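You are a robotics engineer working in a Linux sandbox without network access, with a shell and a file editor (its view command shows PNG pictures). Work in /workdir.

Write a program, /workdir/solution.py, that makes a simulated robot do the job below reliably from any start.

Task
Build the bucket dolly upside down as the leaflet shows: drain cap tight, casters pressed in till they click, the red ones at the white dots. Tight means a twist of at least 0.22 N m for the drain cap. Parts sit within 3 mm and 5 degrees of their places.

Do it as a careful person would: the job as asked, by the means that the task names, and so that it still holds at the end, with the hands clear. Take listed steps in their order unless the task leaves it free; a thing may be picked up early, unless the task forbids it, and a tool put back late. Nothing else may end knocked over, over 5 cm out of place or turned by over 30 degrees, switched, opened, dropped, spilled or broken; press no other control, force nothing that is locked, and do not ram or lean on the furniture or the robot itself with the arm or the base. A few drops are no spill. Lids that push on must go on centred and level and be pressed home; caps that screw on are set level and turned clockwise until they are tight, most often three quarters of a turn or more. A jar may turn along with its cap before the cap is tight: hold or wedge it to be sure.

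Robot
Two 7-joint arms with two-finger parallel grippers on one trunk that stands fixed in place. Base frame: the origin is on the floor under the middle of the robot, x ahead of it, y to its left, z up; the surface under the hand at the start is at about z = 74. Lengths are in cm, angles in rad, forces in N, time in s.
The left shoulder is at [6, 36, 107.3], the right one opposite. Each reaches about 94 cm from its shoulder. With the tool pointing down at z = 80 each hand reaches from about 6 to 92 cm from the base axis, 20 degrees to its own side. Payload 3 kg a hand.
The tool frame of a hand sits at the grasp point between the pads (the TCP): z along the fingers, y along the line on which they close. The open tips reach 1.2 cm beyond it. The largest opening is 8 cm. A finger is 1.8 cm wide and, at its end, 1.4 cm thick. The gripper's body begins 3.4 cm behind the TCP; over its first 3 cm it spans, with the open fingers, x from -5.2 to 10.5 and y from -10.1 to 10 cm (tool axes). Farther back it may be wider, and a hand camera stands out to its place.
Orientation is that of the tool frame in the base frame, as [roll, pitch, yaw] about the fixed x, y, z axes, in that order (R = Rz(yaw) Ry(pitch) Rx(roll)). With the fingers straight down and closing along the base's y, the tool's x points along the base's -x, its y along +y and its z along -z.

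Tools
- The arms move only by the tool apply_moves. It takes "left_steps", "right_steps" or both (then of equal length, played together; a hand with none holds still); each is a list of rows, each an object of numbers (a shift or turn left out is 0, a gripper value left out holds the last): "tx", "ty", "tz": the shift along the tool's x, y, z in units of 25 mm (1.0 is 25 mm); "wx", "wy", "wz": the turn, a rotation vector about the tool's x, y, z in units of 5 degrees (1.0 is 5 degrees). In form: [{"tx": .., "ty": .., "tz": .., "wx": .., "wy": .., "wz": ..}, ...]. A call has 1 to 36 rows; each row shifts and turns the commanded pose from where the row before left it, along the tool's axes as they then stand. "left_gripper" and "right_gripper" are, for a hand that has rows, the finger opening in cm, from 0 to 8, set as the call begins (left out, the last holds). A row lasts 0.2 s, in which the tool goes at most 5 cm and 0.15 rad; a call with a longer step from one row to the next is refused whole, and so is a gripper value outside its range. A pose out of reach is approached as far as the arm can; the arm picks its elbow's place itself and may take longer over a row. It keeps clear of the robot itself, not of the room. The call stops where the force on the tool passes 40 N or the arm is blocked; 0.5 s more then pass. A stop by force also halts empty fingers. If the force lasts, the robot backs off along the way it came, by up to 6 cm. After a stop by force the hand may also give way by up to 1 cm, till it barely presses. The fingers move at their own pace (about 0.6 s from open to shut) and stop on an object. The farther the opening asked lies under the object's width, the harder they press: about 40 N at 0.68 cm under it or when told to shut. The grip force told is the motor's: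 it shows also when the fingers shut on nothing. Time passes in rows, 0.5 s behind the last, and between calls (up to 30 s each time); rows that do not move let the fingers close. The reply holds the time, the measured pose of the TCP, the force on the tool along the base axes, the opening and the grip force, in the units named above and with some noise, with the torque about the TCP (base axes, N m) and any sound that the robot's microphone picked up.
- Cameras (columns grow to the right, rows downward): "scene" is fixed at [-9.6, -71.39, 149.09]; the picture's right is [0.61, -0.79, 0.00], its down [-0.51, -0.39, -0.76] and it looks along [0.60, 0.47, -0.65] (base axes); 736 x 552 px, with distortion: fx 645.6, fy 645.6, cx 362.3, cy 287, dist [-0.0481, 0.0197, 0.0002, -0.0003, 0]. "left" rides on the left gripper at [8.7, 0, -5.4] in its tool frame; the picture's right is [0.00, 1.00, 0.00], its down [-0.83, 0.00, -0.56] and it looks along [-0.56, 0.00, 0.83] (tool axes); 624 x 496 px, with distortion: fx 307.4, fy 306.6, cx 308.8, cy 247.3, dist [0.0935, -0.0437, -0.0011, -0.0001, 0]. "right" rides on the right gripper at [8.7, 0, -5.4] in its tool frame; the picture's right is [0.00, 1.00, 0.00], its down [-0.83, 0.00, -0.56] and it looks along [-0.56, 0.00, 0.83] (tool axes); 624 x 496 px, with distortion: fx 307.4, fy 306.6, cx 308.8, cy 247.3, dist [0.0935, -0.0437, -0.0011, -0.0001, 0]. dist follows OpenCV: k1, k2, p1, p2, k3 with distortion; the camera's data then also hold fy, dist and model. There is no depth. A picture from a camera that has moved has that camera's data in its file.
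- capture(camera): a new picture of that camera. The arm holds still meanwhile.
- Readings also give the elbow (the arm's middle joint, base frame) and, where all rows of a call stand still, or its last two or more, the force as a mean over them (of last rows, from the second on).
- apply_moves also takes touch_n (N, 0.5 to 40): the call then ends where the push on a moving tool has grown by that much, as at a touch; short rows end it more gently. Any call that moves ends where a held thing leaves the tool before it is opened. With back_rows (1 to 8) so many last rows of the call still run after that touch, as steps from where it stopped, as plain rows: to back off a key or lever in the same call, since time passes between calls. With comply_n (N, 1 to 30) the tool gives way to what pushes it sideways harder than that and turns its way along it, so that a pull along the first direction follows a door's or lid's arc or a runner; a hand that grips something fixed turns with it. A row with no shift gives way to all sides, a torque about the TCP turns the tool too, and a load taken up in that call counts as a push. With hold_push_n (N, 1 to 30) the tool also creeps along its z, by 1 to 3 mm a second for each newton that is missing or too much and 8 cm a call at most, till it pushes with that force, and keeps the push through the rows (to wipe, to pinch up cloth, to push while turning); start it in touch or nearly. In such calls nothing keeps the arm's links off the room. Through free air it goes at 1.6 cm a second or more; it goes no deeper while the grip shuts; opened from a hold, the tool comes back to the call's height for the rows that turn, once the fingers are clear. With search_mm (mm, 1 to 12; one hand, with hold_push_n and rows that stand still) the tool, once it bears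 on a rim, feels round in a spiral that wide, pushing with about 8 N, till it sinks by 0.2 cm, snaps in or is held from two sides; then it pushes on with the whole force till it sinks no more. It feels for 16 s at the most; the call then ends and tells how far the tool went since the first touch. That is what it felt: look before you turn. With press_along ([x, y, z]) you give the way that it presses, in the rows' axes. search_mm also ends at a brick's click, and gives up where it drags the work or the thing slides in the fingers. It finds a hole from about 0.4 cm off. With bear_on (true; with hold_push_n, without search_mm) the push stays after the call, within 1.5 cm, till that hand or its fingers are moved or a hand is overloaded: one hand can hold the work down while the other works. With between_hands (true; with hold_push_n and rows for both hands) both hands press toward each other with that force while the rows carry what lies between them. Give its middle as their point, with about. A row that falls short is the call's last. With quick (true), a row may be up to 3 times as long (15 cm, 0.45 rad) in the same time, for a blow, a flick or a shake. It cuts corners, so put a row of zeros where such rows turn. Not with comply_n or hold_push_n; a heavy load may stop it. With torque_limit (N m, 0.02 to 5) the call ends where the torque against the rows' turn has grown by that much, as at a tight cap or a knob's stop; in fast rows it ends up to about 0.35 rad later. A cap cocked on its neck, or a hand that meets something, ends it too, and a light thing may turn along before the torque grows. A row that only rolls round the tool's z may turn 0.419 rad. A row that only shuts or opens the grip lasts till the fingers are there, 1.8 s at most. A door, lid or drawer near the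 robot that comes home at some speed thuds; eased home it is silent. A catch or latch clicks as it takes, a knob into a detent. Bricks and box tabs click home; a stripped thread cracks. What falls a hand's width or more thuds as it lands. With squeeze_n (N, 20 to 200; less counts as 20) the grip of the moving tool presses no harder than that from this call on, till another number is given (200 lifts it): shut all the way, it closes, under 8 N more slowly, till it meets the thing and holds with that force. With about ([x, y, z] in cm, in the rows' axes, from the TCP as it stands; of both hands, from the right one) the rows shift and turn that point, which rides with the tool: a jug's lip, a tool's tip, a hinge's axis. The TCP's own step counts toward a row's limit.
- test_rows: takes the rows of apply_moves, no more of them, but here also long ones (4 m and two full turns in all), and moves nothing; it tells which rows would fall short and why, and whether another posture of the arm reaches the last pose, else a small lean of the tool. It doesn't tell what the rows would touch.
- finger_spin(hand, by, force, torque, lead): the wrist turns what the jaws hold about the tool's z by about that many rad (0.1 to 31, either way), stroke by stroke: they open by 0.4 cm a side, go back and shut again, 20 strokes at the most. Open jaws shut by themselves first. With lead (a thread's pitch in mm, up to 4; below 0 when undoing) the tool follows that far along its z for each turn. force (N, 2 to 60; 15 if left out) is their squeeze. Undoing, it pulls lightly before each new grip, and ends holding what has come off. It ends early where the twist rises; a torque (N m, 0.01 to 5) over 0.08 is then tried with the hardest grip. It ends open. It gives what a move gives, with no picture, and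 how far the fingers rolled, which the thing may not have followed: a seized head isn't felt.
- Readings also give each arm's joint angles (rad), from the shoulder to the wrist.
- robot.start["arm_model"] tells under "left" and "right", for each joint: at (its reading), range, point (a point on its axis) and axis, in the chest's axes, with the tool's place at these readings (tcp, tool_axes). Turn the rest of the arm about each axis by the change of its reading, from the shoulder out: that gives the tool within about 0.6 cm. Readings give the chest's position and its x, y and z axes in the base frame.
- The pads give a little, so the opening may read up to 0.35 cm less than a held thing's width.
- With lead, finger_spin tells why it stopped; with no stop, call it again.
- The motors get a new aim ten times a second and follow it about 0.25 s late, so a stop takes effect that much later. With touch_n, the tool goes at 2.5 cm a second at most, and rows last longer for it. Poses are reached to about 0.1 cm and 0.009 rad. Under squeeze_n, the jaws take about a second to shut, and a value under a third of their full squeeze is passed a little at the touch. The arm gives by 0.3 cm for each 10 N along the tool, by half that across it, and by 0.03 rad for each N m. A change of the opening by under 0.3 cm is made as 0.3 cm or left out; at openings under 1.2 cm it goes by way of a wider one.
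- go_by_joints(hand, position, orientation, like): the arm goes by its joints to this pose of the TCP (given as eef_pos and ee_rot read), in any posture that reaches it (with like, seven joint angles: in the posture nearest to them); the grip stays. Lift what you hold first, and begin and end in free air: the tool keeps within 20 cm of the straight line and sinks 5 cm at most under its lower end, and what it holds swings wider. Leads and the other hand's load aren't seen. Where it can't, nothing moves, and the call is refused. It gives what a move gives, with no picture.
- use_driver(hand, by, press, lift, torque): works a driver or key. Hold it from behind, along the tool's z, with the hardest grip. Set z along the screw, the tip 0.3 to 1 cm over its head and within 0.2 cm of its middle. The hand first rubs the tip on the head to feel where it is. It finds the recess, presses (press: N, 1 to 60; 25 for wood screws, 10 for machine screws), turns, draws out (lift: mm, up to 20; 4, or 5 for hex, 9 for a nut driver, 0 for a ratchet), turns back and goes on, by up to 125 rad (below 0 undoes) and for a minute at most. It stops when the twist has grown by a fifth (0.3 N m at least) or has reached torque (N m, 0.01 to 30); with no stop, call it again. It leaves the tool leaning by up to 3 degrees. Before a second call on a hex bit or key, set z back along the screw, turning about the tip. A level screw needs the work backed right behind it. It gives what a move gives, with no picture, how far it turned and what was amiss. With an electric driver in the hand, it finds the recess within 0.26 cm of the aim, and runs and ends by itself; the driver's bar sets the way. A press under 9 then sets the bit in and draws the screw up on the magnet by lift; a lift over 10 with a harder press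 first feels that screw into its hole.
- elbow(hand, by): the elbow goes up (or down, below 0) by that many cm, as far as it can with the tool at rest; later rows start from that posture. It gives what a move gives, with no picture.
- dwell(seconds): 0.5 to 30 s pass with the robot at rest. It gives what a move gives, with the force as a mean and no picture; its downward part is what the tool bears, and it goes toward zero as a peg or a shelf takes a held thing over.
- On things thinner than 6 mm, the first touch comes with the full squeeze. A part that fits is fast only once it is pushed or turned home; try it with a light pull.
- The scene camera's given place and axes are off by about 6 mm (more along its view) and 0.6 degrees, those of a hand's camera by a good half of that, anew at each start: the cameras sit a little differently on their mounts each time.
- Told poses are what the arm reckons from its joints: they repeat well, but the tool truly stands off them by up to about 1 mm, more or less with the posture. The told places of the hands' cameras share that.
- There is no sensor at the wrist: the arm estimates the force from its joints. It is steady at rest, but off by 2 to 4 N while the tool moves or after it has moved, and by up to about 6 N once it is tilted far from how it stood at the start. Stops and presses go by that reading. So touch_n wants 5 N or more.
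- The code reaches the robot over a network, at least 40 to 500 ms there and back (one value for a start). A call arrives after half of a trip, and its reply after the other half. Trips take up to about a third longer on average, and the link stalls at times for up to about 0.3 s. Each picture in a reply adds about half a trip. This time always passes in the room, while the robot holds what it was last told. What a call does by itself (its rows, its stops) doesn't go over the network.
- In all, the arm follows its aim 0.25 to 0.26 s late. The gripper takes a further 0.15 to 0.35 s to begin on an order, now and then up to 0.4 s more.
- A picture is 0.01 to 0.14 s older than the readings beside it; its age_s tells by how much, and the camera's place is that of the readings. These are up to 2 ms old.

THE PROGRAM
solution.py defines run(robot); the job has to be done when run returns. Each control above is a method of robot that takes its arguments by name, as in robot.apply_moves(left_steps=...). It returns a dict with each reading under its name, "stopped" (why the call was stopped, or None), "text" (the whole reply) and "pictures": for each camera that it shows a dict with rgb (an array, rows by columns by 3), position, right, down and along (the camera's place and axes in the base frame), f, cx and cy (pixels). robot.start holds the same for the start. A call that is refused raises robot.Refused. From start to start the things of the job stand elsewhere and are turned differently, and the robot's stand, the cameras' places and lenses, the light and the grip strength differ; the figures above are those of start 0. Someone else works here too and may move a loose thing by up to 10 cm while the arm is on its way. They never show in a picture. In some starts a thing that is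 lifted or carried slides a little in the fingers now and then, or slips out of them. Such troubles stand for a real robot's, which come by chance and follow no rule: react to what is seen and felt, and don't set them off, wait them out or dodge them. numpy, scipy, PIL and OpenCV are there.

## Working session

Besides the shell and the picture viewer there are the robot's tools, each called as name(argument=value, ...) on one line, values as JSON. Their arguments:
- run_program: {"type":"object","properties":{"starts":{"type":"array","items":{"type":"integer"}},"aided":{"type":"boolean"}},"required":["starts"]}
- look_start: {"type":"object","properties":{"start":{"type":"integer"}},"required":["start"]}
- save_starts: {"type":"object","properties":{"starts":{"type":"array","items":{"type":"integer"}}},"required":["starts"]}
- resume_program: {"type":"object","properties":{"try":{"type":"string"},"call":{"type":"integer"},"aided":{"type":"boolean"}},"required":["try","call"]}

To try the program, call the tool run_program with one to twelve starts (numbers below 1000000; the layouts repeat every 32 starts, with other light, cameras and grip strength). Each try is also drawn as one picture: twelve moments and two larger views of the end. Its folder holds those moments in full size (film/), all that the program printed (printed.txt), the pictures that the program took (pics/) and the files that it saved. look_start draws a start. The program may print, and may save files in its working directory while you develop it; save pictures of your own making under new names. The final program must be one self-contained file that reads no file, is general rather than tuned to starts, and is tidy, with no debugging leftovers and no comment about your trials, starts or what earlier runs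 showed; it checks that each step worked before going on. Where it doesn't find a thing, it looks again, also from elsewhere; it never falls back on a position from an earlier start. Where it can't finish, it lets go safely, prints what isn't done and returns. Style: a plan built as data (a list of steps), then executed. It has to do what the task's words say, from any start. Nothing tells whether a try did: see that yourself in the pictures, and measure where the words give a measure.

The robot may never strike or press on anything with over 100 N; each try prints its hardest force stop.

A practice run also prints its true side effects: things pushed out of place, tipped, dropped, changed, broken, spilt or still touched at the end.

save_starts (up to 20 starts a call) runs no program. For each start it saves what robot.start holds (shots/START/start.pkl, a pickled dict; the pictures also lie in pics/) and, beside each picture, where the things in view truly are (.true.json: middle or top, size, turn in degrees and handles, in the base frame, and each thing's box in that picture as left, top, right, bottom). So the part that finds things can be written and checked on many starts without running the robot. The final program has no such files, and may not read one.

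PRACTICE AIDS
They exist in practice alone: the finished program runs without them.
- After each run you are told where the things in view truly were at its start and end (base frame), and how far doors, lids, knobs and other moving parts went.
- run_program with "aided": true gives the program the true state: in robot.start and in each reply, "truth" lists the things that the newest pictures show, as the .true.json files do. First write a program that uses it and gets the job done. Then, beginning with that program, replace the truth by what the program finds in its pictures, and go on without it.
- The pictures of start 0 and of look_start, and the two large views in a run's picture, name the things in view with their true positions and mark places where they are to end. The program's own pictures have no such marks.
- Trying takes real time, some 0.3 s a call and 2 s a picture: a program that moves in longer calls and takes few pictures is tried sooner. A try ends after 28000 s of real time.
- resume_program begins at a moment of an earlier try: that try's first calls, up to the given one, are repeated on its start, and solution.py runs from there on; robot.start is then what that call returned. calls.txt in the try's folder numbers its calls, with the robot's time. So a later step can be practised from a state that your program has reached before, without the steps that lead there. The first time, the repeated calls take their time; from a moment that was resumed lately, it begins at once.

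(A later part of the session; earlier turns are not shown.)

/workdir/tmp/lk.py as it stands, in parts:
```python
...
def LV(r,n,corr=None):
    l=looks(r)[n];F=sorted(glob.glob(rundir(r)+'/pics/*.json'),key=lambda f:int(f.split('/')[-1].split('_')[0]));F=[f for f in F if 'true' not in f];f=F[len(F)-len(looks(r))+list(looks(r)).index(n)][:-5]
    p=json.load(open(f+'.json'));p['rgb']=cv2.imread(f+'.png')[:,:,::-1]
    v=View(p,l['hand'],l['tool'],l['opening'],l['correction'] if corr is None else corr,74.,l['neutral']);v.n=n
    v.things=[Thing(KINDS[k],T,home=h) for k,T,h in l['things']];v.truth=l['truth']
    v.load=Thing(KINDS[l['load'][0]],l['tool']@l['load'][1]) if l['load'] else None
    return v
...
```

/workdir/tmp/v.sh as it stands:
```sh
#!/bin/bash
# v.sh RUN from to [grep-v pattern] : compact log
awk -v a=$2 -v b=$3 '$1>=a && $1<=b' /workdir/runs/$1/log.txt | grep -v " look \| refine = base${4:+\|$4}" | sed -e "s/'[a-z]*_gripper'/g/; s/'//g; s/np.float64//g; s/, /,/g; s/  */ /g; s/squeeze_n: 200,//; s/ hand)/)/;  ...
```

```bash
cd /workdir; W=190 tmp/v.sh 017_start0 168 312 "take: \|enter: \|regard_load: \|sighted = \|touch_n: 20" | sed -e 's/ up\[-\?0.0,-\?0.0,1.0\]//' | head -250
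```

```text
 168 . r2 {g: 2.44} p[63.66,-61.86,81.66] F[0.0,0.2,-1.4] Mz-0.02 w2.48 t427.8 
 169 refine = bumper r0.67 [64.52,-59.97,73.83] yaw-10.9 TRUTH d[0.12,-0.07,-0.17] tilt0 yaw141.0 moved [-0.03 0. 0.02] [ 0. -0. -0.]
 169 locate = True bumper r0.67 [64.52,-59.97,73.83] yaw-10.9 TRUTH d[0.12,-0.07,-0.17] tilt0 yaw141.0
 170 . r4 {g: 2.44} p[63.61,-61.9,77.26] F[-2.1,-0.2,2.5] Mz0.09 w2.48 t430.0 q[-2.7,-1.2,2.1,1.8,1.2,1.0,-0.6] 
 171 . r6 {touch_n: 8} p[63.6,-61.89,75.72] F[-2.0,-0.9,2.7] Mz0.08 w2.48 t431.9 
 172 . r1 {g: 0.0} p[63.6,-61.88,75.7] F[-1.9,-1.0,2.5] Mz0.08 w1.02 t433.1 
 173 . r8 {touch_n: 20} p[63.59,-61.92,78.7] F[-1.0,-0.2,-0.4] Mz-0.13 w1.02 t435.4 
 174 . r16 p[72.62,-11.15,85.11] F[-1.3,0.3,0.1] Mz-0.01 w0.99 t439.6 q[-2.1,-1.1,2.1,1.5,1.0,1.1,-0.5] 
 175 snug r0.26 moved [ 0. -0. 0.] yaw 0.0 TRUTH d[-0.04,0.13,-0.29] tilt0 yaw-175.0 PRIOR d[-0.04,0.13,-0.29] 
 175 refine = bumper r0.55 [72.05,-9.11,83.22] up[-0.02,-0.0,1.0] yaw35.8 TRUTH d[0.13,0.19,-0.28] tilt0 yaw-175.0 moved [0.19 0.06 0.01] [ 0.4 -1.1 0. ]
 175 regard_load = in tool: d[-0.18 -0.01 -0.01] [-0. -1.1 -0. ]
 175 refit = [58.01,-10.96,73.94] yaw-9.4 s0.66
 175 aim = [72.62,-15.31,79.28] up[-0.02,-0.01,-1.0] yaw-159.4
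 176 . r5 p[72.59,-15.33,82.72] F[0.9,-1.6,0.9] Mz-0.02 w0.99 t442.0 q[-2.1,-1.1,2.2,1.5,1.0,1.1,-0.6] 
 177 . r24 {touch_n: 7} p[72.61,-15.35,81.87] F[1.0,-1.4,2.0] Mz0.07 w0.99 t444.5 stopped in row 9 (right): TOUCH 
 178 . r19 {touch_n: 7} p[72.62,-15.34,81.88] F[0.3,-1.2,2.4] Mz0.08 w0.99 t446.0 stopped in row 4 (right): TOUCH 
 179 . r4 p[72.61,-15.31,83.83] F[-1.5,0.1,-0.7] Mz-0.08 w0.99 t447.4 q[-2.1,-1.1,2.1,1.5,1.0,1.1,-0.5] 
 180 . r2 p[72.59,-11.36,85.3] F[-1.3,-0.8,-0.1] Mz-0.18 w0.99 t448.8 
 181 snug r0.47 moved [0. 0. 0.01] yaw -0.0 TRUTH d[0.19,0.07,-0.2] tilt2 yaw-175.0 PRIOR d[0.19,0.07,-0.2] ti
 181 refine = bumper r0.57 [72.02,-9.32,83.45] up[-0.0,0.01,1.0] yaw35.5 TRUTH d[0.22,0.08,-0.15] tilt2 yaw-175.0 moved [0.03 0.01 0.05] [ 0. -0.1 0. ]
 181 regard_load = in tool: d[-0. 0. -0.01] [-0. -0. -0.]
 181 refit = [58.03,-10.96,73.94] yaw-9.4 s0.65
 181 aim = [72.64,-15.31,79.27] up[-0.02,-0.01,-1.0] yaw-159.4
 182 . r4 p[72.69,-15.38,82.63] F[-2.7,-1.2,1.3] Mz0.04 w0.99 t450.8 q[-2.1,-1.1,2.1,1.5,1.0,1.1,-0.5] 
 183 . r1 p[72.61,-15.23,82.74] F[-1.8,-2.1,0.6] Mz0.12 w0.99 t451.7 
 184 . r1 p[72.69,-15.23,82.61] F[-2.1,-2.3,2.6] Mz0.01 w0.99 t452.5 
 185 . r1 p[72.55,-15.31,82.72] F[-0.8,-1.5,0.9] Mz-0.01 w0.99 t453.4 
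 186 . r1 p[72.68,-15.36,82.7] F[-0.1,-0.4,-0.4] Mz-0.05 w0.99 t454.2 
 187 . r24 {touch_n: 7} p[72.66,-15.38,81.85] F[-0.4,-0.4,2.1] Mz0.02 w0.99 t456.6 stopped in row 8 (right): TOUCH 
 188 . r19 {touch_n: 7} p[72.67,-15.39,81.85] F[-0.6,-0.5,2.2] Mz-0.02 w0.99 t458.0 stopped in row 4 (right): TOUCH 
 189 . r4 p[72.66,-15.34,83.86] F[-1.8,-0.9,1.2] Mz-0.04 w0.99 t459.5 q[-2.1,-1.1,2.1,1.5,1.0,1.1,-0.5] 
 190 . r2 p[72.67,-11.31,85.26] F[0.9,-0.8,-1.9] Mz0.05 w0.99 t460.8 
 191 snug r0.55 moved [ 0. -0. -0.] yaw 0.0 TRUTH d[0.17,0.13,-0.23] tilt2 yaw-175.0 PRIOR d[0.17,0.13,-0.23] t
 191 refine = bumper r0.59 [72.02,-9.31,83.47] up[0.03,-0.01,1.0] yaw35.6 TRUTH d[0.15,0.09,-0.13] tilt2 yaw-175.0 moved [-0.05 -0.03 0.1 ] [1. 1.7 0.3]
 191 regard_load = in tool: d[-0. -0. 0.] [0. 0. 0.]
 191 refit = [58.01,-10.95,73.94] yaw-9.4 s0.64
 191 aim = [72.62,-15.3,79.27] up[-0.02,-0.01,-1.0] yaw-159.4
 192 . r4 p[72.6,-15.35,82.62] F[-0.5,-0.2,0.8] Mz-0.01 w0.99 t462.9 q[-2.1,-1.1,2.1,1.5,1.0,1.1,-0.5] 
 193 . r24 {touch_n: 7} p[72.62,-15.37,81.87] F[-1.2,-0.6,3.3] Mz0.01 w0.99 t465.2 stopped in row 8 (right): TOUCH 
 194 . r19 {touch_n: 7} p[72.6,-15.34,81.85] F[-1.2,-0.1,2.4] Mz-0.03 w0.99 t466.8 stopped in row 4 (right): TOUCH 
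 195 . r4 p[72.57,-15.33,83.86] F[-0.7,1.2,-1.1] Mz-0.14 w0.99 t468.2 q[-2.1,-1.1,2.1,1.5,1.0,1.1,-0.6] 
 195 MISHAP a bumper does not go into its place
 195 put_away: 
 196 . r9 p[74.51,-21.97,79.26] F[-1.1,0.9,0.1] Mz0.06 w0.99 t471.0 q[-2.2,-1.2,2.1,1.5,1.1,1.1,0.1] 
 197 . r22 {touch_n: 7} p[74.48,-21.98,75.69] F[0.5,-0.6,1.0] Mz0.11 w0.99 t475.9 stopped in row 21 (right): TOUCH 
 198 . r5 {touch_n: 7} p[74.48,-21.98,75.68] F[-0.1,-0.3,1.1] Mz0.08 w0.99 t477.3 stopped in row 4 (right): TOUCH 
 199 . r1 {g: 2.29} p[74.49,-21.98,75.67] F[0.4,0.1,1.1] Mz0.06 w2.29 t478.4 
 200 . r5 p[74.49,-21.97,79.16] F[-1.5,-0.5,1.8] Mz-0.19 w2.29 t480.0 q[-2.2,-1.2,2.1,1.5,1.1,1.1,0.1] 
 200 carry_out: ===== bumper over socket 1 real 568s cpu 88s
 200 sighted: bumper at [ 75.5 -20.1 74.6] right cost 1.5 w1.14/2.44 lean 0,0 -> base [ 72. -13.3 77.4]
 201 . r2 {g: 2.44} p[74.59,-22.11,81.68] F[-1.5,-0.5,0.4] Mz-0.06 w2.29 t482.1 
 202 refine = bumper r0.72 [75.42,-20.11,73.81] up[-0.01,-0.0,1.0] yaw-9.5 TRUTH d[0.12,-0.11,-0.19] tilt0 yaw140.0 moved [-0.09 -0. 0. ] [-0. -0. -0.1]
 202 locate = True bumper r0.72 [75.42,-20.11,73.81] up[-0.01,-0.0,1.0] yaw-9.4 TRUTH d[0.12,-0.11,-0.19] tilt0 yaw140.0
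 203 . r4 {g: 2.44} p[74.53,-22.01,77.21] F[0.0,0.1,2.2] Mz0.12 w2.29 t484.1 q[-2.2,-1.3,2.1,1.5,1.2,1.1,0.1] 
 204 . r6 {touch_n: 8} p[74.57,-22.06,75.73] F[-0.7,0.0,1.4] Mz0.05 w2.29 t486.0 
 205 . r1 {g: 0.0} p[74.57,-22.09,75.72] F[-0.9,-0.4,1.5] Mz0.04 w1.02 t487.3 
 206 . r8 {touch_n: 20} p[74.5,-22.12,78.69] F[0.7,-1.2,-0.3] Mz-0.09 w1.02 t489.6 
 207 . r7 p[71.68,-15.37,89.34] F[-1.7,0.0,0.0] Mz-0.04 w1.02 t491.9 q[-2.0,-1.1,2.0,1.6,1.0,1.2,-0.1] 
 208 snug r0.11 moved [ 0. -0. 0.] yaw 0.0 TRUTH d[-0.01,0.04,-0.19] tilt0 yaw153.0 PRIOR d[-0.01,0.04,-0.19] 
 208 refine = bumper r0.46 [72.31,-13.31,87.4] up[-0.04,0.0,1.0] yaw7.5 TRUTH d[0.28,-0.01,-0.2] tilt0 yaw153.0 moved [ 0.32 -0.05 -0. ] [-0. -2.1 1.8]
 208 regard_load = in tool: d[-0.3 0. 0. ] [-0.4 -2. 0. ]
 208 refit = [58.03,-10.97,73.94] yaw-9.3 s0.63
 208 aim = [71.48,-15.32,79.34] up[-0.04,-0.0,-1.0] yaw170.7
 209 . r5 p[71.49,-15.28,82.66] F[-0.9,0.5,1.1] Mz0.06 w1.02 t494.0 q[-2.0,-1.2,2.1,1.5,1.1,1.2,-0.1] 
 210 . r24 {touch_n: 7} p[71.52,-15.27,81.99] F[-0.3,-0.8,1.8] Mz0.02 w1.02 t496.4 stopped in row 8 (right): TOUCH 
 211 . r19 {touch_n: 7} p[71.52,-15.27,81.97] F[-1.3,-1.4,2.1] Mz-0.03 w1.02 t497.8 stopped in row 4 (right): TOUCH 
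 212 . r4 p[71.48,-15.27,83.94] F[1.4,-1.6,-0.4] Mz-0.13 w1.02 t499.2 q[-2.0,-1.1,2.1,1.5,1.1,1.2,-0.1] 
 213 . r2 p[74.29,-12.46,85.38] F[-2.3,-3.7,0.2] Mz-0.03 w1.02 t500.6 
 214 snug r0.49 moved [0. 0. 0.01] yaw 0.0 TRUTH d[0.24,0.02,-0.25] tilt2 yaw153.0 PRIOR d[0.23,0.02,-0.26] t
 214 refine = bumper r0.53 [74.8,-10.37,83.5] up[0.0,-0.01,1.0] yaw6.0 TRUTH d[0.2,0.03,-0.2] tilt2 yaw153.0 moved [-0.04 0.01 0.06] [0. 0.2 0. ]
 214 regard_load = in tool: d[-0. 0. -0.01] [0. 0. 0.]
 214 refit = [58.03,-10.93,73.94] yaw-9.4 s0.70
 214 aim = [71.47,-15.3,79.34] up[-0.04,-0.0,-1.0] yaw170.6
 215 . r5 p[71.53,-15.29,82.73] F[-1.0,-1.2,-1.3] Mz0.1 w1.02 t502.8 q[-2.0,-1.2,2.1,1.5,1.1,1.2,-0.1] 
 216 . r24 {touch_n: 7} p[71.62,-15.32,81.91] F[-0.6,-1.1,2.2] Mz-0.06 w1.02 t505.2 stopped in row 9 (right): TOUCH 
 217 . r19 {touch_n: 7} p[71.5,-15.33,81.44] F[-1.7,-0.3,1.6] Mz0.03 w1.02 t507.2 stopped in row 7 (right): TOUCH 
 218 . r1 p[71.54,-15.31,81.52] F[-2.1,-0.6,1.5] Mz-0.06 w1.02 t508.1 
 219 . r1 {g: 2.44} p[71.54,-15.32,81.52] F[-2.0,-0.7,1.8] Mz-0.07 w2.42 t509.4 
 220 . r5 p[71.49,-15.28,85.07] F[-1.2,-0.4,-0.7] Mz-0.2 w2.42 t511.1 q[-2.0,-1.1,2.0,1.5,1.1,1.2,-0.1] 
 221 . r3 p[77.22,-9.7,88.08] F[-1.3,-1.7,1.8] Mz0.01 w2.42 t512.6 q[-2.2,-1.2,2.1,1.1,1.0,1.4,0.2] 
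 222 refit = [57.87,-10.95,73.94] yaw-9.6 s0.78
 222 snug r0.48 moved [-0.01 -0. -0. ] yaw 0.0 TRUTH d[0.06,-0.03,-0.02] tilt0 yaw152.0 PRIOR d[0.07,-0.03,-0.01] 
 222 seated = True
 222 carry_out: ===== bumper over socket 2 real 614s cpu 91s
 222 sighted: bumper at [ 54.8 -61. 74.4] right cost 1.8 w1.14/2.44 lean 0,0 -> base [64.5 1.6 77.4]
 223 . r17 {g: 2.44} p[56.77,-61.86,81.39] F[-0.8,-2.4,1.1] Mz0.08 w2.42 t518.0 q[-2.4,-1.2,1.9,2.0,1.4,1.1,0.8] 
 224 refine = bumper r0.70 [54.96,-61.53,73.82] yaw25.9 TRUTH d[-0.04,-0.13,-0.18] tilt0 yaw-62.0 moved [ 0.11 -0.55 0.22] [ 0. -0. 20.2]
 224 locate = True bumper r0.65 [55.0,-61.47,74.0] yaw5.7 TRUTH d[0.0,-0.07,0.0] tilt0 yaw-62.0
 224 sighted: bumper at [ 55. -61.5 74.8] right cost 1.7 w1.14/2.44 lean 0,0 -> base [64.5 1.6 77.4]
 225 . r2 {g: 2.44} p[57.0,-62.35,81.9] F[-0.3,-2.4,-0.4] Mz-0.08 w2.42 t520.3 
 226 refine = bumper r0.74 [54.97,-61.49,73.84] yaw-14.8 TRUTH d[-0.03,-0.09,-0.16] tilt0 yaw-62.0 moved [-0.03 -0.02 -0.16] [ -0. -0. -20.4]
 226 locate = True bumper r0.74 [54.97,-61.49,73.84] yaw5.7 TRUTH d[-0.03,-0.09,-0.16] tilt0 yaw-62.0
 227 . r4 {g: 2.44} p[56.9,-62.37,77.23] F[-2.6,-0.4,1.2] Mz0.02 w2.42 t522.4 q[-2.5,-1.2,2.0,2.0,1.4,1.1,0.8] 
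 228 . r5 {touch_n: 8} p[56.88,-62.4,75.73] F[-1.8,-1.1,2.5] Mz-0.01 w2.42 t524.0 
 229 . r1 {g: 0.0} p[56.88,-62.39,75.73] F[-2.2,-1.0,2.5] Mz0.0 w1.05 t525.3 
 230 . r8 {touch_n: 20} p[56.86,-62.36,78.74] F[-1.9,-1.3,-1.3] Mz-0.13 w1.02 t527.6 
 231 . r24 p[63.41,3.4,89.27] F[-0.7,-0.2,-1.3] Mz0.04 w1.02 t533.4 q[-1.8,-1.0,2.1,1.5,1.0,1.2,-0.5] 
 232 snug r0.25 moved [ 0. -0. 0.] yaw 0.0 TRUTH d[-0.1,0.04,-0.12] tilt1 yaw91.0 PRIOR d[-0.1,0.04,-0.12] t
 232 refine = bumper r0.44 [64.6,1.57,87.54] up[0.02,0.04,1.0] yaw152.6 TRUTH d[-0.08,-0.01,0.04] tilt1 yaw91.0 moved [ 0. -0.08 0.17] [-2.4 1.5 -2.5]
 232 regard_load = in tool: d[ 0. -0.05 -0.17] [1.1 2.6 0. ]
 232 refit = [57.9,-10.98,73.94] yaw-9.6 s0.65
 232 aim = [63.24,3.36,79.15] up[0.03,0.04,-1.0] yaw-144.7
 233 . r5 p[63.26,3.26,82.59] F[-2.4,-0.1,-0.2] Mz0.03 w1.02 t535.7 q[-1.8,-1.1,2.1,1.6,1.1,1.0,-0.6] 
 234 . r1 p[63.2,3.34,82.49] F[-2.2,-1.1,0.1] Mz0.1 w1.02 t536.6 
 235 . r24 {touch_n: 7} p[63.22,3.39,81.5] F[-1.3,-1.5,3.1] Mz0.11 w1.02 t539.2 stopped in row 10 (right): TOUCH 
 236 . r17 {touch_n: 7} p[63.22,3.39,81.5] F[-1.5,-1.8,2.4] Mz0.11 w1.02 t540.6 stopped in row 4 (right): TOUCH 
 237 . r4 p[63.27,3.37,83.42] F[-0.2,-0.5,0.2] Mz-0.13 w1.02 t542.1 q[-1.8,-1.1,2.1,1.6,1.1,1.0,-0.6] 
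 238 . r3 p[63.24,3.42,89.21] F[-1.6,-0.6,1.2] Mz-0.08 w1.02 t543.6 q[-1.7,-1.0,2.1,1.6,1.0,1.1,-0.5] 
 239 snug r0.45 moved [0. 0.01 0.01] yaw -0.0 TRUTH d[-0.0,-0.04,-0.04] tilt3 yaw92.0 PRIOR d[-0.01,-0.04,-0.05]
 239 refine = bumper r0.59 [64.55,1.73,87.41] up[-0.01,-0.01,1.0] yaw154.1 TRUTH d[0.05,0.02,-0.09] tilt3 yaw92.0 moved [ 0.06 0.07 -0.04] [ 0.8 -0.5 -1.4]
 239 regard_load = in tool: d[-0.01 0. -0.01] [-0. 0. 0.]
 239 refit = [57.88,-10.95,73.94] yaw-9.7 s0.69
 239 aim = [63.24,3.38,79.14] up[0.03,0.04,-1.0] yaw-144.8
 240 . r5 p[63.24,3.36,82.51] F[-2.0,-0.6,1.7] Mz0.03 w1.02 t545.9 q[-1.8,-1.1,2.1,1.6,1.1,1.0,-0.6] 
 241 . r24 {touch_n: 7} p[63.26,3.36,81.47] F[-0.5,-0.7,1.0] Mz0.07 w1.02 t548.9 stopped in row 12 (right): TOUCH 
 242 . r17 {touch_n: 7} p[63.25,3.36,81.47] F[-0.4,-0.8,0.6] Mz0.03 w1.02 t550.3 stopped in row 4 (right): TOUCH 
 243 . r4 p[63.23,3.36,83.48] F[-1.8,0.2,0.7] Mz-0.13 w1.02 t551.8 q[-1.8,-1.1,2.1,1.6,1.1,1.1,-0.5] 
 244 . r3 p[63.21,3.33,89.11] F[-2.2,-0.5,0.9] Mz-0.07 w1.02 t553.3 q[-1.7,-1.0,2.1,1.6,1.0,1.1,-0.5] 
 245 snug r0.46 moved [ 0. -0. 0.] yaw 0.0 TRUTH d[-0.03,-0.03,-0.05] tilt3 yaw92.0 PRIOR d[-0.03,-0.02,-0.05]
 245 refine = bumper r0.47 [64.46,1.57,87.37] yaw155.5 TRUTH d[-0.04,-0.03,-0.03] tilt3 yaw92.0 moved [-0. -0.01 0.02] [-0. 0. 0.]
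 245 regard_load = in tool: d[-0. -0. -0.] [-0. 0. 0.]
 245 refit = [57.9,-11.0,73.94] yaw-9.7 s0.67
 245 aim = [63.24,3.34,79.14] up[0.03,0.04,-1.0] yaw-144.7
 246 . r5 p[63.25,3.33,82.56] F[-1.5,-0.5,0.4] Mz0.09 w1.02 t555.6 q[-1.8,-1.1,2.1,1.6,1.1,1.0,-0.6] 
 247 . r24 {touch_n: 7} p[63.22,3.38,81.49] F[-1.0,-0.4,1.9] Mz-0.07 w1.02 t558.4 stopped in row 11 (right): TOUCH 
 248 . r17 {touch_n: 7} p[63.22,3.37,81.49] F[-1.2,-1.0,1.5] Mz-0.06 w1.02 t559.8 stopped in row 4 (right): TOUCH 
 249 . r4 p[63.2,3.39,83.51] F[-0.4,-0.6,1.2] Mz-0.03 w1.02 t561.3 q[-1.8,-1.1,2.1,1.6,1.1,1.1,-0.6] 
 249 MISHAP a bumper does not go into its place
 249 put_away: 
 250 . r6 p[74.51,0.38,79.07] F[-0.6,-2.3,0.8] Mz0.18 w1.02 t563.4 q[-2.2,-1.3,2.2,1.0,1.1,1.2,-0.5] 
 251 . r22 {touch_n: 7} p[74.42,0.39,75.85] F[-1.2,-2.3,1.2] Mz0.13 w1.02 t568.0 stopped in row 20 (right): TOUCH 
 252 . r6 {touch_n: 7} p[74.41,0.43,75.84] F[-1.6,-2.0,2.3] Mz-0.04 w1.02 t569.5 stopped in row 4 (right): TOUCH 
 253 . r1 {g: 2.32} p[74.41,0.43,75.83] F[-1.2,-2.1,1.5] Mz-0.02 w2.33 t570.7 
 254 . r5 p[74.44,0.4,79.28] F[-0.2,-0.6,-0.7] Mz-0.13 w2.33 t572.4 q[-2.1,-1.3,2.2,1.0,1.1,1.2,-0.5] 
 254 carry_out: ===== bumper over socket 2 real 706s cpu 96s
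 254 sighted: bumper at [75.7 -1.3 74.9] left cost 1.5 w1.14/2.44 lean 0,0 -> base [64.5 1.6 77.4]
 255 . r23 p[20.02,-58.06,111.91] F[0.2,0.1,0.8] Mz-0.03 w2.33 t578.3 q[-1.4,-1.0,0.3,2.7,0.2,1.4,-1.3] 
 256 . l22 {g: 2.44} p[74.27,0.33,81.96] F[0.3,0.2,0.0] Mz0.04 w2.48 t583.5 q[0.8,1.1,-0.5,1.1,0.5,1.1,0.9] 
 257 refine = bumper r0.71 [75.84,-1.15,73.88] yaw159.3 TRUTH d[0.13,0.06,-0.12] tilt0 yaw92.0 moved [ 0.17 0.19 -0.22] [-0. 0. 4.]
 257 locate = True bumper r0.67 [75.79,-1.16,74.0] yaw155.3 TRUTH d[0.09,0.04,-0.0] tilt0 yaw92.0
 258 . l4 {g: 2.44} p[74.61,0.61,77.42] F[1.1,0.8,1.9] Mz0.13 w2.48 t585.6 q[0.7,1.2,-0.5,1.0,0.5,1.0,0.9] 
 259 . l6 {touch_n: 8} p[74.58,0.51,75.92] F[0.0,-0.3,1.4] Mz0.06 w2.48 t587.5 
 260 . l1 {g: 0.0} p[74.59,0.53,75.93] F[-0.2,0.0,1.6] Mz0.02 w1.02 t588.7 
 261 . l8 {touch_n: 20} p[74.53,0.51,78.88] F[-0.2,-0.4,-1.8] Mz-0.02 w1.02 t591.0 
 262 . l11 p[65.4,-0.48,85.35] F[1.7,0.2,-0.3] Mz0.04 w1.02 t594.0 q[0.9,0.8,-0.4,1.6,0.3,0.9,-0.1] 
 263 snug r0.28 moved [ 0. -0. 0.] yaw 0.0 TRUTH d[0.03,-0.02,-0.08] tilt1 yaw36.0 PRIOR d[0.03,-0.02,-0.08] 
 263 refine = bumper r0.51 [64.74,-2.55,83.29] up[0.02,0.01,1.0] yaw96.1 TRUTH d[0.25,-0.14,-0.21] tilt1 yaw36.0 moved [ 0.21 -0.14 -0.14] [-1.1 1. 0.6]
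 263 regard_load = in tool: d[-0.25 -0.02 0.14] [1.4 0.5 0. ]
 263 refit = [58.01,-10.86,73.94] yaw-9.4 s0.58
 263 aim = [65.17,3.78,79.49] up[0.02,0.02,-1.0] yaw155.6
 264 . l5 p[65.21,3.8,82.9] F[-0.3,0.0,1.3] Mz-0.01 w1.02 t596.3 q[0.8,0.7,-0.4,1.7,0.3,0.8,-0.1] 
 265 . l24 {touch_n: 7} p[65.25,3.75,81.99] F[1.2,1.1,2.8] Mz-0.01 w1.02 t599.0 stopped in row 10 (left): TOUCH 
 266 . l18 {touch_n: 7} p[65.21,3.74,81.89] F[0.0,0.5,2.3] Mz0.07 w1.02 t600.6 stopped in row 5 (left): TOUCH 
 267 . l4 p[65.27,3.86,83.87] F[-0.1,0.7,-1.2] Mz-0.01 w1.02 t602.1 q[0.8,0.7,-0.4,1.7,0.3,0.8,-0.1] 
 268 . l2 p[65.16,-0.35,85.55] F[-0.7,0.9,-0.4] Mz0.02 w1.02 t603.5 
 269 snug r0.35 moved [-0.01 0. -0.01] yaw -0.0 TRUTH d[0.23,-0.18,-0.17] tilt1 yaw35.0 PRIOR d[0.23,-0.18,-0.17] 
 269 refine = bumper r0.53 [64.43,-2.3,83.54] yaw94.9 TRUTH d[0.13,-0.1,-0.06] tilt1 yaw35.0 moved [-0.11 0.08 0.1 ] [-0.3 0. -0.5]
 269 regard_load = in tool: d[ 0.13 0.03 -0.1 ] [ 0.3 -0.1 -0. ]
 269 refit = [57.95,-10.82,73.94] yaw-9.2 s0.59
 269 aim = [65.17,3.76,79.4] up[0.02,0.02,-1.0] yaw155.7
 270 . l5 p[65.14,3.85,82.79] F[0.2,0.2,1.3] Mz0.02 w1.02 t605.8 q[0.8,0.7,-0.4,1.7,0.3,0.8,-0.1] 
 271 . l1 p[65.17,3.79,82.77] F[-0.1,0.7,1.2] Mz0.1 w1.02 t606.6 
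 272 . l24 {touch_n: 7} p[65.15,3.7,81.52] F[0.7,0.3,2.5] Mz0.01 w1.02 t609.7 stopped in row 12 (left): TOUCH 
 273 . l1 p[65.13,3.75,81.6] F[0.3,0.2,1.5] Mz-0.02 w1.02 t610.5 
 274 . l1 {g: 2.44} p[65.13,3.74,81.61] F[0.4,0.3,1.9] Mz-0.04 w2.42 t611.6 
 275 . l5 p[65.06,3.68,85.09] F[1.0,1.1,-0.5] Mz0.06 w2.42 t613.2 q[0.8,0.7,-0.4,1.7,0.3,0.8,-0.1] 
 276 . l3 p[65.02,-4.39,88.14] F[1.0,0.9,0.4] Mz0.14 w2.42 t614.8 q[0.9,0.8,-0.3,1.5,0.3,0.9,0.0] 
 277 refit = [57.94,-10.8,73.94] yaw-9.2 s0.69
 277 snug r0.52 moved [-0.01 0.01 -0.01] yaw -0.0 TRUTH d[0.02,0.04,-0.02] tilt0 yaw35.0 PRIOR d[0.03,0.03,-0.01] t
 277 seated = True
 277 carry_out: ===== bumper over socket 3 real 757s cpu 99s
 277 sighted: bumper at [ 44.7 -61.2 74.8] right cost 2.2 w1.18/2.48 lean 11,11 -> base [47.9 -0.7 77.4]
 278 . l19 p[20.29,58.25,111.93] F[2.1,-1.0,1.3] Mz0.14 w2.42 t620.4 q[0.1,-1.4,-0.7,2.7,-0.7,1.7,-0.2] 
 279 . r12 {g: 2.48} p[46.08,-63.55,82.08] F[-2.1,-0.8,0.9] Mz-0.18 w2.33 t623.6 q[-1.4,0.5,0.8,2.3,-0.5,0.8,0.4] 
 280 refine = bumper r0.71 [44.96,-61.83,73.85] yaw7.1 TRUTH d[0.06,-0.13,-0.15] tilt0 yaw-59.0 moved [ 0.23 -0.65 -0.15] [ 0. -0. -2.9]
 280 locate = True bumper r0.67 [44.92,-61.82,74.0] yaw10.1 TRUTH d[0.02,-0.12,-0.0] tilt0 yaw-59.0
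 280 sighted: bumper at [ 44.9 -61.8 74.8] right cost 2.2 w1.18/2.48 lean 11,11 -> base [47.9 -0.7 77.4]
 281 . r2 {g: 2.48} p[46.24,-64.17,82.0] F[-1.4,-0.8,1.0] Mz-0.11 w2.33 t625.6 
 282 refine = bumper r0.70 [44.9,-61.83,73.94] yaw10.1 TRUTH d[-0.0,-0.13,-0.06] tilt0 yaw-59.0 moved [-0.02 -0.01 -0.06] [-0. 0. 0.]
 282 locate = True bumper r0.66 [44.89,-61.82,74.0] yaw10.1 TRUTH d[-0.01,-0.12,-0.0] tilt0 yaw-59.0
 283 . r4 {g: 2.48} p[46.27,-60.16,77.57] F[1.1,-1.2,0.5] Mz0.09 w2.33 t627.6 q[-1.3,0.6,0.7,2.3,-0.6,0.7,0.5] 
 284 . r6 {touch_n: 8} p[46.24,-60.26,76.03] F[-0.5,-0.8,1.8] Mz0.1 w2.33 t629.5 
 285 . r1 {g: 0.0} p[46.26,-60.26,76.04] F[-0.2,-0.6,1.9] Mz0.11 w1.05 t630.7 
 286 . r8 {touch_n: 20} p[46.22,-60.23,79.09] F[-1.3,-1.1,-0.7] Mz-0.09 w1.05 t633.0 
 287 . r26 p[43.26,1.5,85.33] F[-1.6,-1.6,0.4] Mz-0.1 w1.05 t639.0 q[-0.2,0.7,1.1,2.2,-1.0,1.0,-0.4] 
 288 snug r0.33 moved [-0. 0. -0.] yaw -0.0 TRUTH d[0.01,-0.06,0.0] tilt0 yaw88.0 PRIOR d[0.02,-0.06,0.01] t
 288 refine = bumper r0.52 [45.29,2.11,83.21] up[0.0,-0.01,1.0] yaw155.4 TRUTH d[-0.01,0.01,-0.09] tilt0 yaw88.0 moved [-0.03 0.07 -0.1 ] [0.5 0.2 0. ]
 288 regard_load = in tool: d[-0.09 0.01 0.08] [ 0. -0.5 0. ]
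 288 refit = [57.86,-10.85,73.94] yaw-9.3 s0.75
 288 aim = [45.85,-1.36,79.51] up[0.07,-0.19,-0.98] yaw-69.3
 289 . r4 p[45.84,-1.32,82.93] F[-2.2,-1.4,1.9] Mz0.04 w1.05 t641.1 q[-0.2,0.7,1.0,2.2,-1.0,1.0,-0.5] 
 290 . r24 {touch_n: 7} p[45.91,-1.35,81.57] F[-0.5,-3.0,2.4] Mz0.08 w1.05 t644.0 stopped in row 11 (right): TOUCH 
 291 . r1 p[45.87,-1.34,81.69] F[-1.0,-2.1,1.2] Mz0.08 w1.05 t644.9 
 292 . r1 {g: 2.48} p[45.87,-1.33,81.69] F[-1.0,-2.2,1.4] Mz0.09 w2.45 t645.9 
 293 . r5 p[45.84,-1.36,85.17] F[-0.7,-0.6,0.4] Mz-0.04 w2.45 t647.6 q[-0.3,0.7,1.1,2.2,-1.0,1.0,-0.5] 
 294 . r3 p[45.85,2.61,88.2] F[-1.0,-1.0,1.5] Mz0.05 w2.45 t649.1 q[-0.2,0.7,1.1,2.1,-0.9,1.1,-0.5] 
 295 refit = [57.87,-10.85,73.94] yaw-9.3 s0.84
 295 snug r0.51 moved [ 0. -0. -0.] yaw 0.0 TRUTH d[-0.01,-0.06,-0.02] tilt0 yaw88.0 PRIOR d[-0.01,-0.05,-0.01]
 295 seated = True
 295 carry_out: ===== bumper over socket 4 real 792s cpu 102s
 295 sighted: bumper at [ 52.4 -48.8 75.2] right cost 2.1 w1.18/2.48 lean 11,11 -> base [ 45.2 -17.2 77.4]
 296 . r23 {g: 2.48} p[52.02,-50.85,82.45] F[-1.4,0.7,1.6] Mz0.02 w2.45 t655.4 q[-1.1,0.5,0.8,2.3,-0.5,0.8,0.3] 
 297 refine = bumper r0.69 [52.65,-49.18,73.92] yaw4.7 TRUTH d[0.05,-0.08,-0.08] tilt0 yaw168.0 moved [ 0.23 -0.39 -0.49] [-0. -0. 5.7]
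 297 locate = True bumper r0.67 [52.63,-49.19,74.0] yaw-1.0 TRUTH d[0.03,-0.09,-0.0] tilt0 yaw168.0
 297 sighted: bumper at [ 52.6 -49.2 74.8] right cost 2.1 w1.18/2.48 lean 11,11 -> base [ 45.2 -17.2 77.4]
 298 . r2 {g: 2.48} p[52.18,-51.26,82.0] F[-0.8,-1.2,0.7] Mz0.0 w2.45 t657.6 
 299 refine = bumper r0.67 [52.66,-49.17,73.94] yaw-1.0 TRUTH d[0.06,-0.07,-0.06] tilt0 yaw168.0 moved [ 0.03 0.02 -0.06] [ 0. -0. 0.]
 299 locate = True bumper r0.64 [52.65,-49.17,74.0] yaw-1.0 TRUTH d[0.05,-0.07,-0.0] tilt0 yaw168.0
 300 . r4 {g: 2.48} p[52.28,-51.23,77.53] F[-0.9,0.4,2.6] Mz0.06 w2.45 t659.7 q[-1.0,0.6,0.6,2.2,-0.6,0.7,0.4] 
 301 . r5 {touch_n: 8} p[52.22,-51.27,76.14] F[0.1,-1.1,2.1] Mz-0.04 w2.45 t661.4 
 302 . r1 {g: 0.0} p[52.21,-51.29,76.11] F[-0.6,-1.6,1.4] Mz0.02 w1.05 t662.6 
 303 . r8 {touch_n: 20} p[52.23,-51.31,79.08] F[-0.2,-1.9,0.0] Mz-0.14 w1.05 t664.9 
 304 . r12 p[46.07,-15.02,85.38] F[-0.1,-0.3,1.4] Mz-0.04 w1.05 t668.3 q[-0.6,0.4,1.1,2.4,-0.5,0.8,0.5] 
 305 snug r0.42 moved [ 0. -0. 0.] yaw -0.0 TRUTH d[-0.03,-0.01,-0.07] tilt1 yaw-156.0 PRIOR d[-0.03,-0.01,-0.07]
 305 refine = bumper r0.60 [45.26,-13.09,83.19] up[-0.03,-0.03,1.0] yaw35.1 TRUTH d[0.04,-0.02,-0.11] tilt1 yaw-156.0 moved [ 0.1 0.02 -0.04] [ 2.2 -1.9 -0.6]
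 305 regard_load = in tool: d[-0.07 -0.03 0.03] [-1.4 -2.6 -0.3]
 305 refit = [57.81,-10.88,73.94] yaw-9.4 s0.72
 305 aim = [45.99,-19.09,79.62] up[-0.22,-0.11,-0.97] yaw-159.7
 306 . r4 p[46.0,-19.09,83.06] F[-1.0,-2.6,-1.0] Mz-0.05 w1.05 t670.5 q[-0.6,0.4,1.0,2.4,-0.6,0.8,0.5] 
 307 . r24 {touch_n: 7} p[46.07,-19.13,81.63] F[-0.9,-1.4,-0.3] Mz-0.09 w1.05 t673.3 stopped in row 11 (right): TOUCH 
 308 . r1 p[46.05,-19.12,81.74] F[0.0,-1.9,-1.2] Mz-0.17 w1.05 t674.2 
 309 . r1 {g: 2.48} p[46.05,-19.12,81.74] F[-0.5,-2.1,-0.8] Mz-0.16 w2.45 t675.4 
 310 . r5 p[46.03,-19.03,85.25] F[-0.4,-3.2,-0.4] Mz-0.21 w2.45 t677.1 q[-0.7,0.4,1.1,2.4,-0.5,0.8,0.4] 
 311 . r3 p[51.68,-13.39,88.19] F[-0.7,-0.9,-0.4] Mz-0.03 w2.45 t678.6 q[-0.5,0.5,1.0,2.1,-0.5,1.0,0.5] 
 312 refit = [57.83,-10.88,73.94] yaw-9.3 s0.83
 312 snug r0.78 moved [ 0.01 -0.01 0. ] yaw -0.0 TRUTH d[0.05,-0.07,-0.01] tilt0 yaw-158.0 PRIOR d[0.04,-0.05,-0.01] 
 312 seated = True
 312 carry_out: ===== bumper over socket 5 real 825s cpu 105s
 312 sighted: bumper at [ 51.6 -40.6 75.1] right cost 2.2 w1.18/2.48 lean 11,11 -> base [ 60. -24.9 77.4]
```

```bash
cd /workdir; python3 tmp/lk.py 017_start0 175:load:4 208:load:4 232:load:4 263:load:4 175:load:4:n 208:load:4:n 232:load:4:n 263:load:4:n
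```

```text
(no output)
```

View /workdir/tmp/a.png

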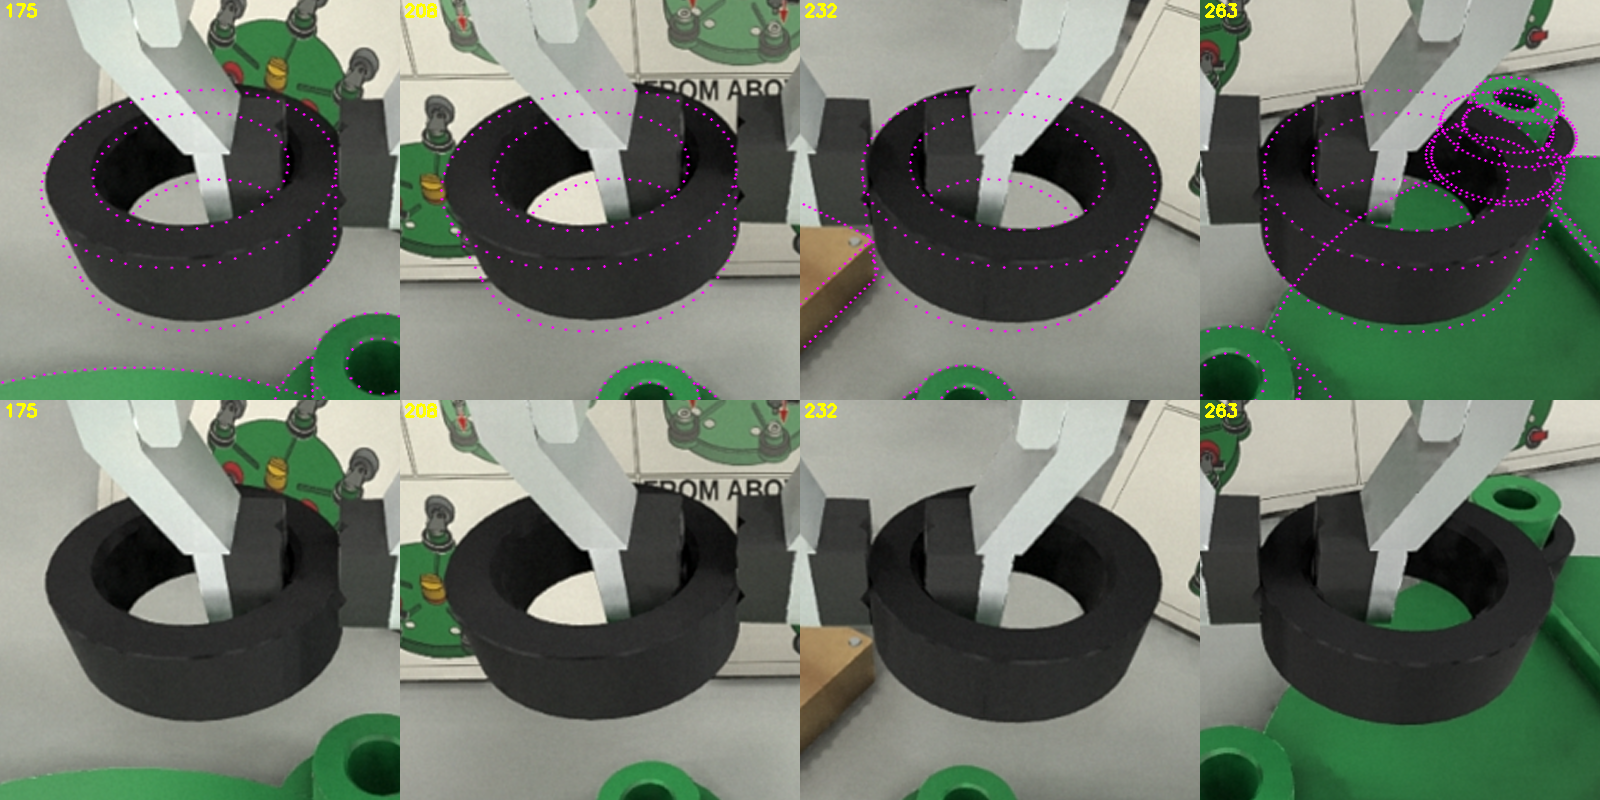

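```bash
cd /workdir; cat dev.py | head -80; python3 - <<'E'
import sys; sys.path.insert(0,'tmp')
from lk import *
v=LV('017_start0',175)
for t in v.truth: print({k:t[k] for k in t if k not in('box',)})
E
```

```text
import sys,pickle,glob,json,time
SRC=sorted(glob.glob('/workdir/src/*.py'))
for _f in SRC: exec(compile(open(_f).read(),_f,'exec'))
np.set_printoptions(precision=2,suppress=True,linewidth=160)
def grid(ims,cols):
    ims=list(ims)
    while len(ims)%cols: ims.append(np.zeros_like(ims[0]))
    return np.vstack([np.hstack(ims[i:i+cols]) for i in range(0,len(ims),cols)])
def rd_pose(r,h): return pose(r[h+'_eef_pos'],Rotation.from_euler('xyz',r[h+'_ee_rot']).as_matrix())
def mkview(s,corr=None):
    h=s['hand']; return View(s['pic'],h,rd_pose(s['read'],h),s['read'][h+'_gripper_width'],np.eye(4) if corr is None else corr[h],74.0)
def draw(view,items,centre=None,half=80,s=2,masked=False):
    im=view.rgb[:,:,::-1].astype(np.uint8).copy()
    if masked: im[view.clear==0]=im[view.clear==0]//2+np.array([100,0,0],np.uint8)
    if centre is None:
        M=np.array([[-s,0,s*(im.shape[1]-1)],[0,-s,s*(im.shape[0]-1)]],float);size=(int(im.shape[1]*s),int(im.shape[0]*s))
    else:
        u,v=view.pixels(centre);M=np.array([[-s,0,s*(u+half)],[0,-s,s*(v+half)]]);size=(int(2*half*s),)*2
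    im=cv2.warpAffine(im,M,size,flags=cv2.INTER_CUBIC)
    for k,(m,T) in enumerate(items):
        p,_,w=m.outline(apply(inverse(T),view.eye))
        for q in view.pixels(apply(T,p))@M[:,:2].T+M[:,2]:
            if np.abs(q).max()<1e4: cv2.circle(im,tuple(np.round(q*8).astype(int)),6,(255,0,255),-1,cv2.LINE_AA,3)
    return im
def fitdims(make,dims,free,obs,reach=2,iters=3,lam=2.0):
    """obs: list of (T,view). Gauss-Newton on dims through nearest model point displacement."""
    from scipy.spatial import cKDTree
    for it in range(iters):
        m=make(**dims); rows=[];o=[];w=[]
        alt=[make(**{**dims,k:dims[k]+0.004}) for k in free]
        for T,v in obs:
            P,off,sl,W=edge_offsets(m,T,v,reach)
            if not len(P): continue
            cols=[]
            for a in alt:
                Q=apply(T,a.outline(apply(inverse(T),v.eye))[0]); d,i=cKDTree(Q).query(P)
                cols.append(np.where(d<0.012,np.sum((Q[i]-P)*sl,1)/0.004,0))
            rows.append(np.array(cols).T);o.append(off);w.append(W)
        rows,o,w=map(np.concatenate,(rows,o,w))
        st=solve_edges(rows,o,w,reach,np.full(len(free),lam),np.zeros(len(free)))
        for k,s in zip(free,st): dims[k]=round(float(dims[k]+s),3)
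    return dims,np.sqrt(np.sum(w*robust(o,2)*o**2)/np.sum(w*robust(o,2)))
def topview(v,x0,x1,y0,y1,z,s,ticks=5):
    Xg,Yg=np.meshgrid(np.arange(x1,x0,-1/s),np.arange(y1,y0,-1/s),indexing='ij')
    im=sample(v.rgb,v.pixels(np.stack([Xg,Yg,0*Xg+z],-1)))[:,:,::-1].astype(np.uint8).copy()
    for x in range(int(np.ceil(x0/ticks))*ticks,int(x1),ticks): k=int((x1-x)*s);cv2.line(im,(0,k),(8,k),(0,0,255));cv2.putText(im,str(x),(10,k+4),0,.35,(0,0,255))
    for y in range(int(np.ceil(y0/ticks))*ticks,int(y1),ticks): k=int((y1-y)*s);cv2.line(im,(k,0),(k,8),(0,0,255));cv2.putText(im,str(y),(k-8,20),0,.35,(0,0,255))
    return im
MODELS={'rubber bumper':BUMPER,'caster sleeve':SLEEVE,'drain strainer':STRAINER,'drain gasket':GASKET,'drain cap':CAP,'plain caster':GREY_CASTER,'braked caster':RED_CASTER}
def alltruth(S):
    D={}
    for s in S:
        for t in s.get('truth') or []: D[(t['name'],tuple(t['centre']))]=t
    return list(D.values())
{'name': 'rubber bumper', 'centre': [71.9, -9.3, 84.3], 'size': [5.4, 5.4, 1.6], 'yaw': -175.0, 'tilt': 0, 'foot_top_z': [83.4, 85.1]}
{'name': 'caster sleeve', 'centre': [63.2, -42.7, 75.5], 'size': [2.5, 2.4, 3.0], 'yaw': 51.0, 'tilt': 0, 'foot_top_z': [74.0, 77.0]}
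{'name': 'rubber bumper', 'centre': [52.6, -49.1, 74.8], 'size': [5.4, 5.4, 1.6], 'yaw': 168.0, 'tilt': 0, 'foot_top_z': [74.0, 75.6]}
{'name': 'caster sleeve', 'centre': [73.4, -45.6, 75.5], 'size': [2.5, 2.4, 3.0], 'yaw': 144.0, 'tilt': 0, 'foot_top_z': [74.0, 77.0]}
{'name': 'rubber bumper', 'centre': [51.7, -40.8, 74.8], 'size': [5.4, 5.4, 1.6], 'yaw': -10.0, 'tilt': 0, 'foot_top_z': [74.0, 75.6]}
{'name': 'caster sleeve', 'centre': [43.5, -42.9, 75.5], 'size': [2.5, 2.4, 3.0], 'yaw': -46.0, 'tilt': 0, 'foot_top_z': [74.0, 77.0]}
{'name': 'rubber bumper', 'centre': [44.9, -61.7, 74.8], 'size': [5.4, 5.4, 1.6], 'yaw': -59.0, 'tilt': 0, 'foot_top_z': [74.0, 75.6]}
{'name': 'caster sleeve', 'centre': [39.9, -27.3, 75.5], 'size': [2.5, 2.4, 3.0], 'yaw': 163.0, 'tilt': 0, 'foot_top_z': [74.0, 77.0]}
{'name': 'rubber bumper', 'centre': [55.0, -61.4, 74.8], 'size': [5.4, 5.4, 1.6], 'yaw': -62.0, 'tilt': 0, 'foot_top_z': [74.0, 75.6]}
{'name': 'caster sleeve', 'centre': [69.1, -41.0, 75.5], 'size': [2.5, 2.4, 3.0], 'yaw': 92.0, 'tilt': 0, 'foot_top_z': [74.0, 77.0]}
{'name': 'drain strainer', 'centre': [58.1, -10.9, 79.2], 'size': [2.7, 2.6, 2.3], 'yaw': 150.0, 'tilt': 0, 'foot_top_z': [78.0, 80.3]}
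{'name': 'drain gasket', 'centre': [58.0, -10.8, 77.8], 'size': [4.4, 4.4, 0.8], 'yaw': -5.0, 'tilt': 0, 'foot_top_z': [77.4, 78.2]}
{'name': 'plain caster', 'centre': [42.5, 18.0, 75.5], 'size': [5.5, 3.0, 8.9], 'yaw': 151.0, 'tilt': 91, 'foot_top_z': [73.8, 77.1]}
{'name': 'plain caster', 'centre': [45.5, 33.2, 75.5], 'size': [5.5, 3.0, 8.9], 'yaw': -65.0, 'tilt': 91, 'foot_top_z': [73.8, 77.1]}
{'name': 'braked caster', 'centre': [54.0, 14.9, 78.8], 'size': [6.1, 3.0, 8.9], 'yaw': -90.0, 'tilt': 0, 'foot_top_z': [74.4, 83.3]}
{'name': 'braked caster', 'centre': [71.1, 21.8, 78.8], 'size': [6.1, 3.0, 8.9], 'yaw': 140.0, 'tilt': 14, 'foot_top_z': [73.7, 83.8]}
```

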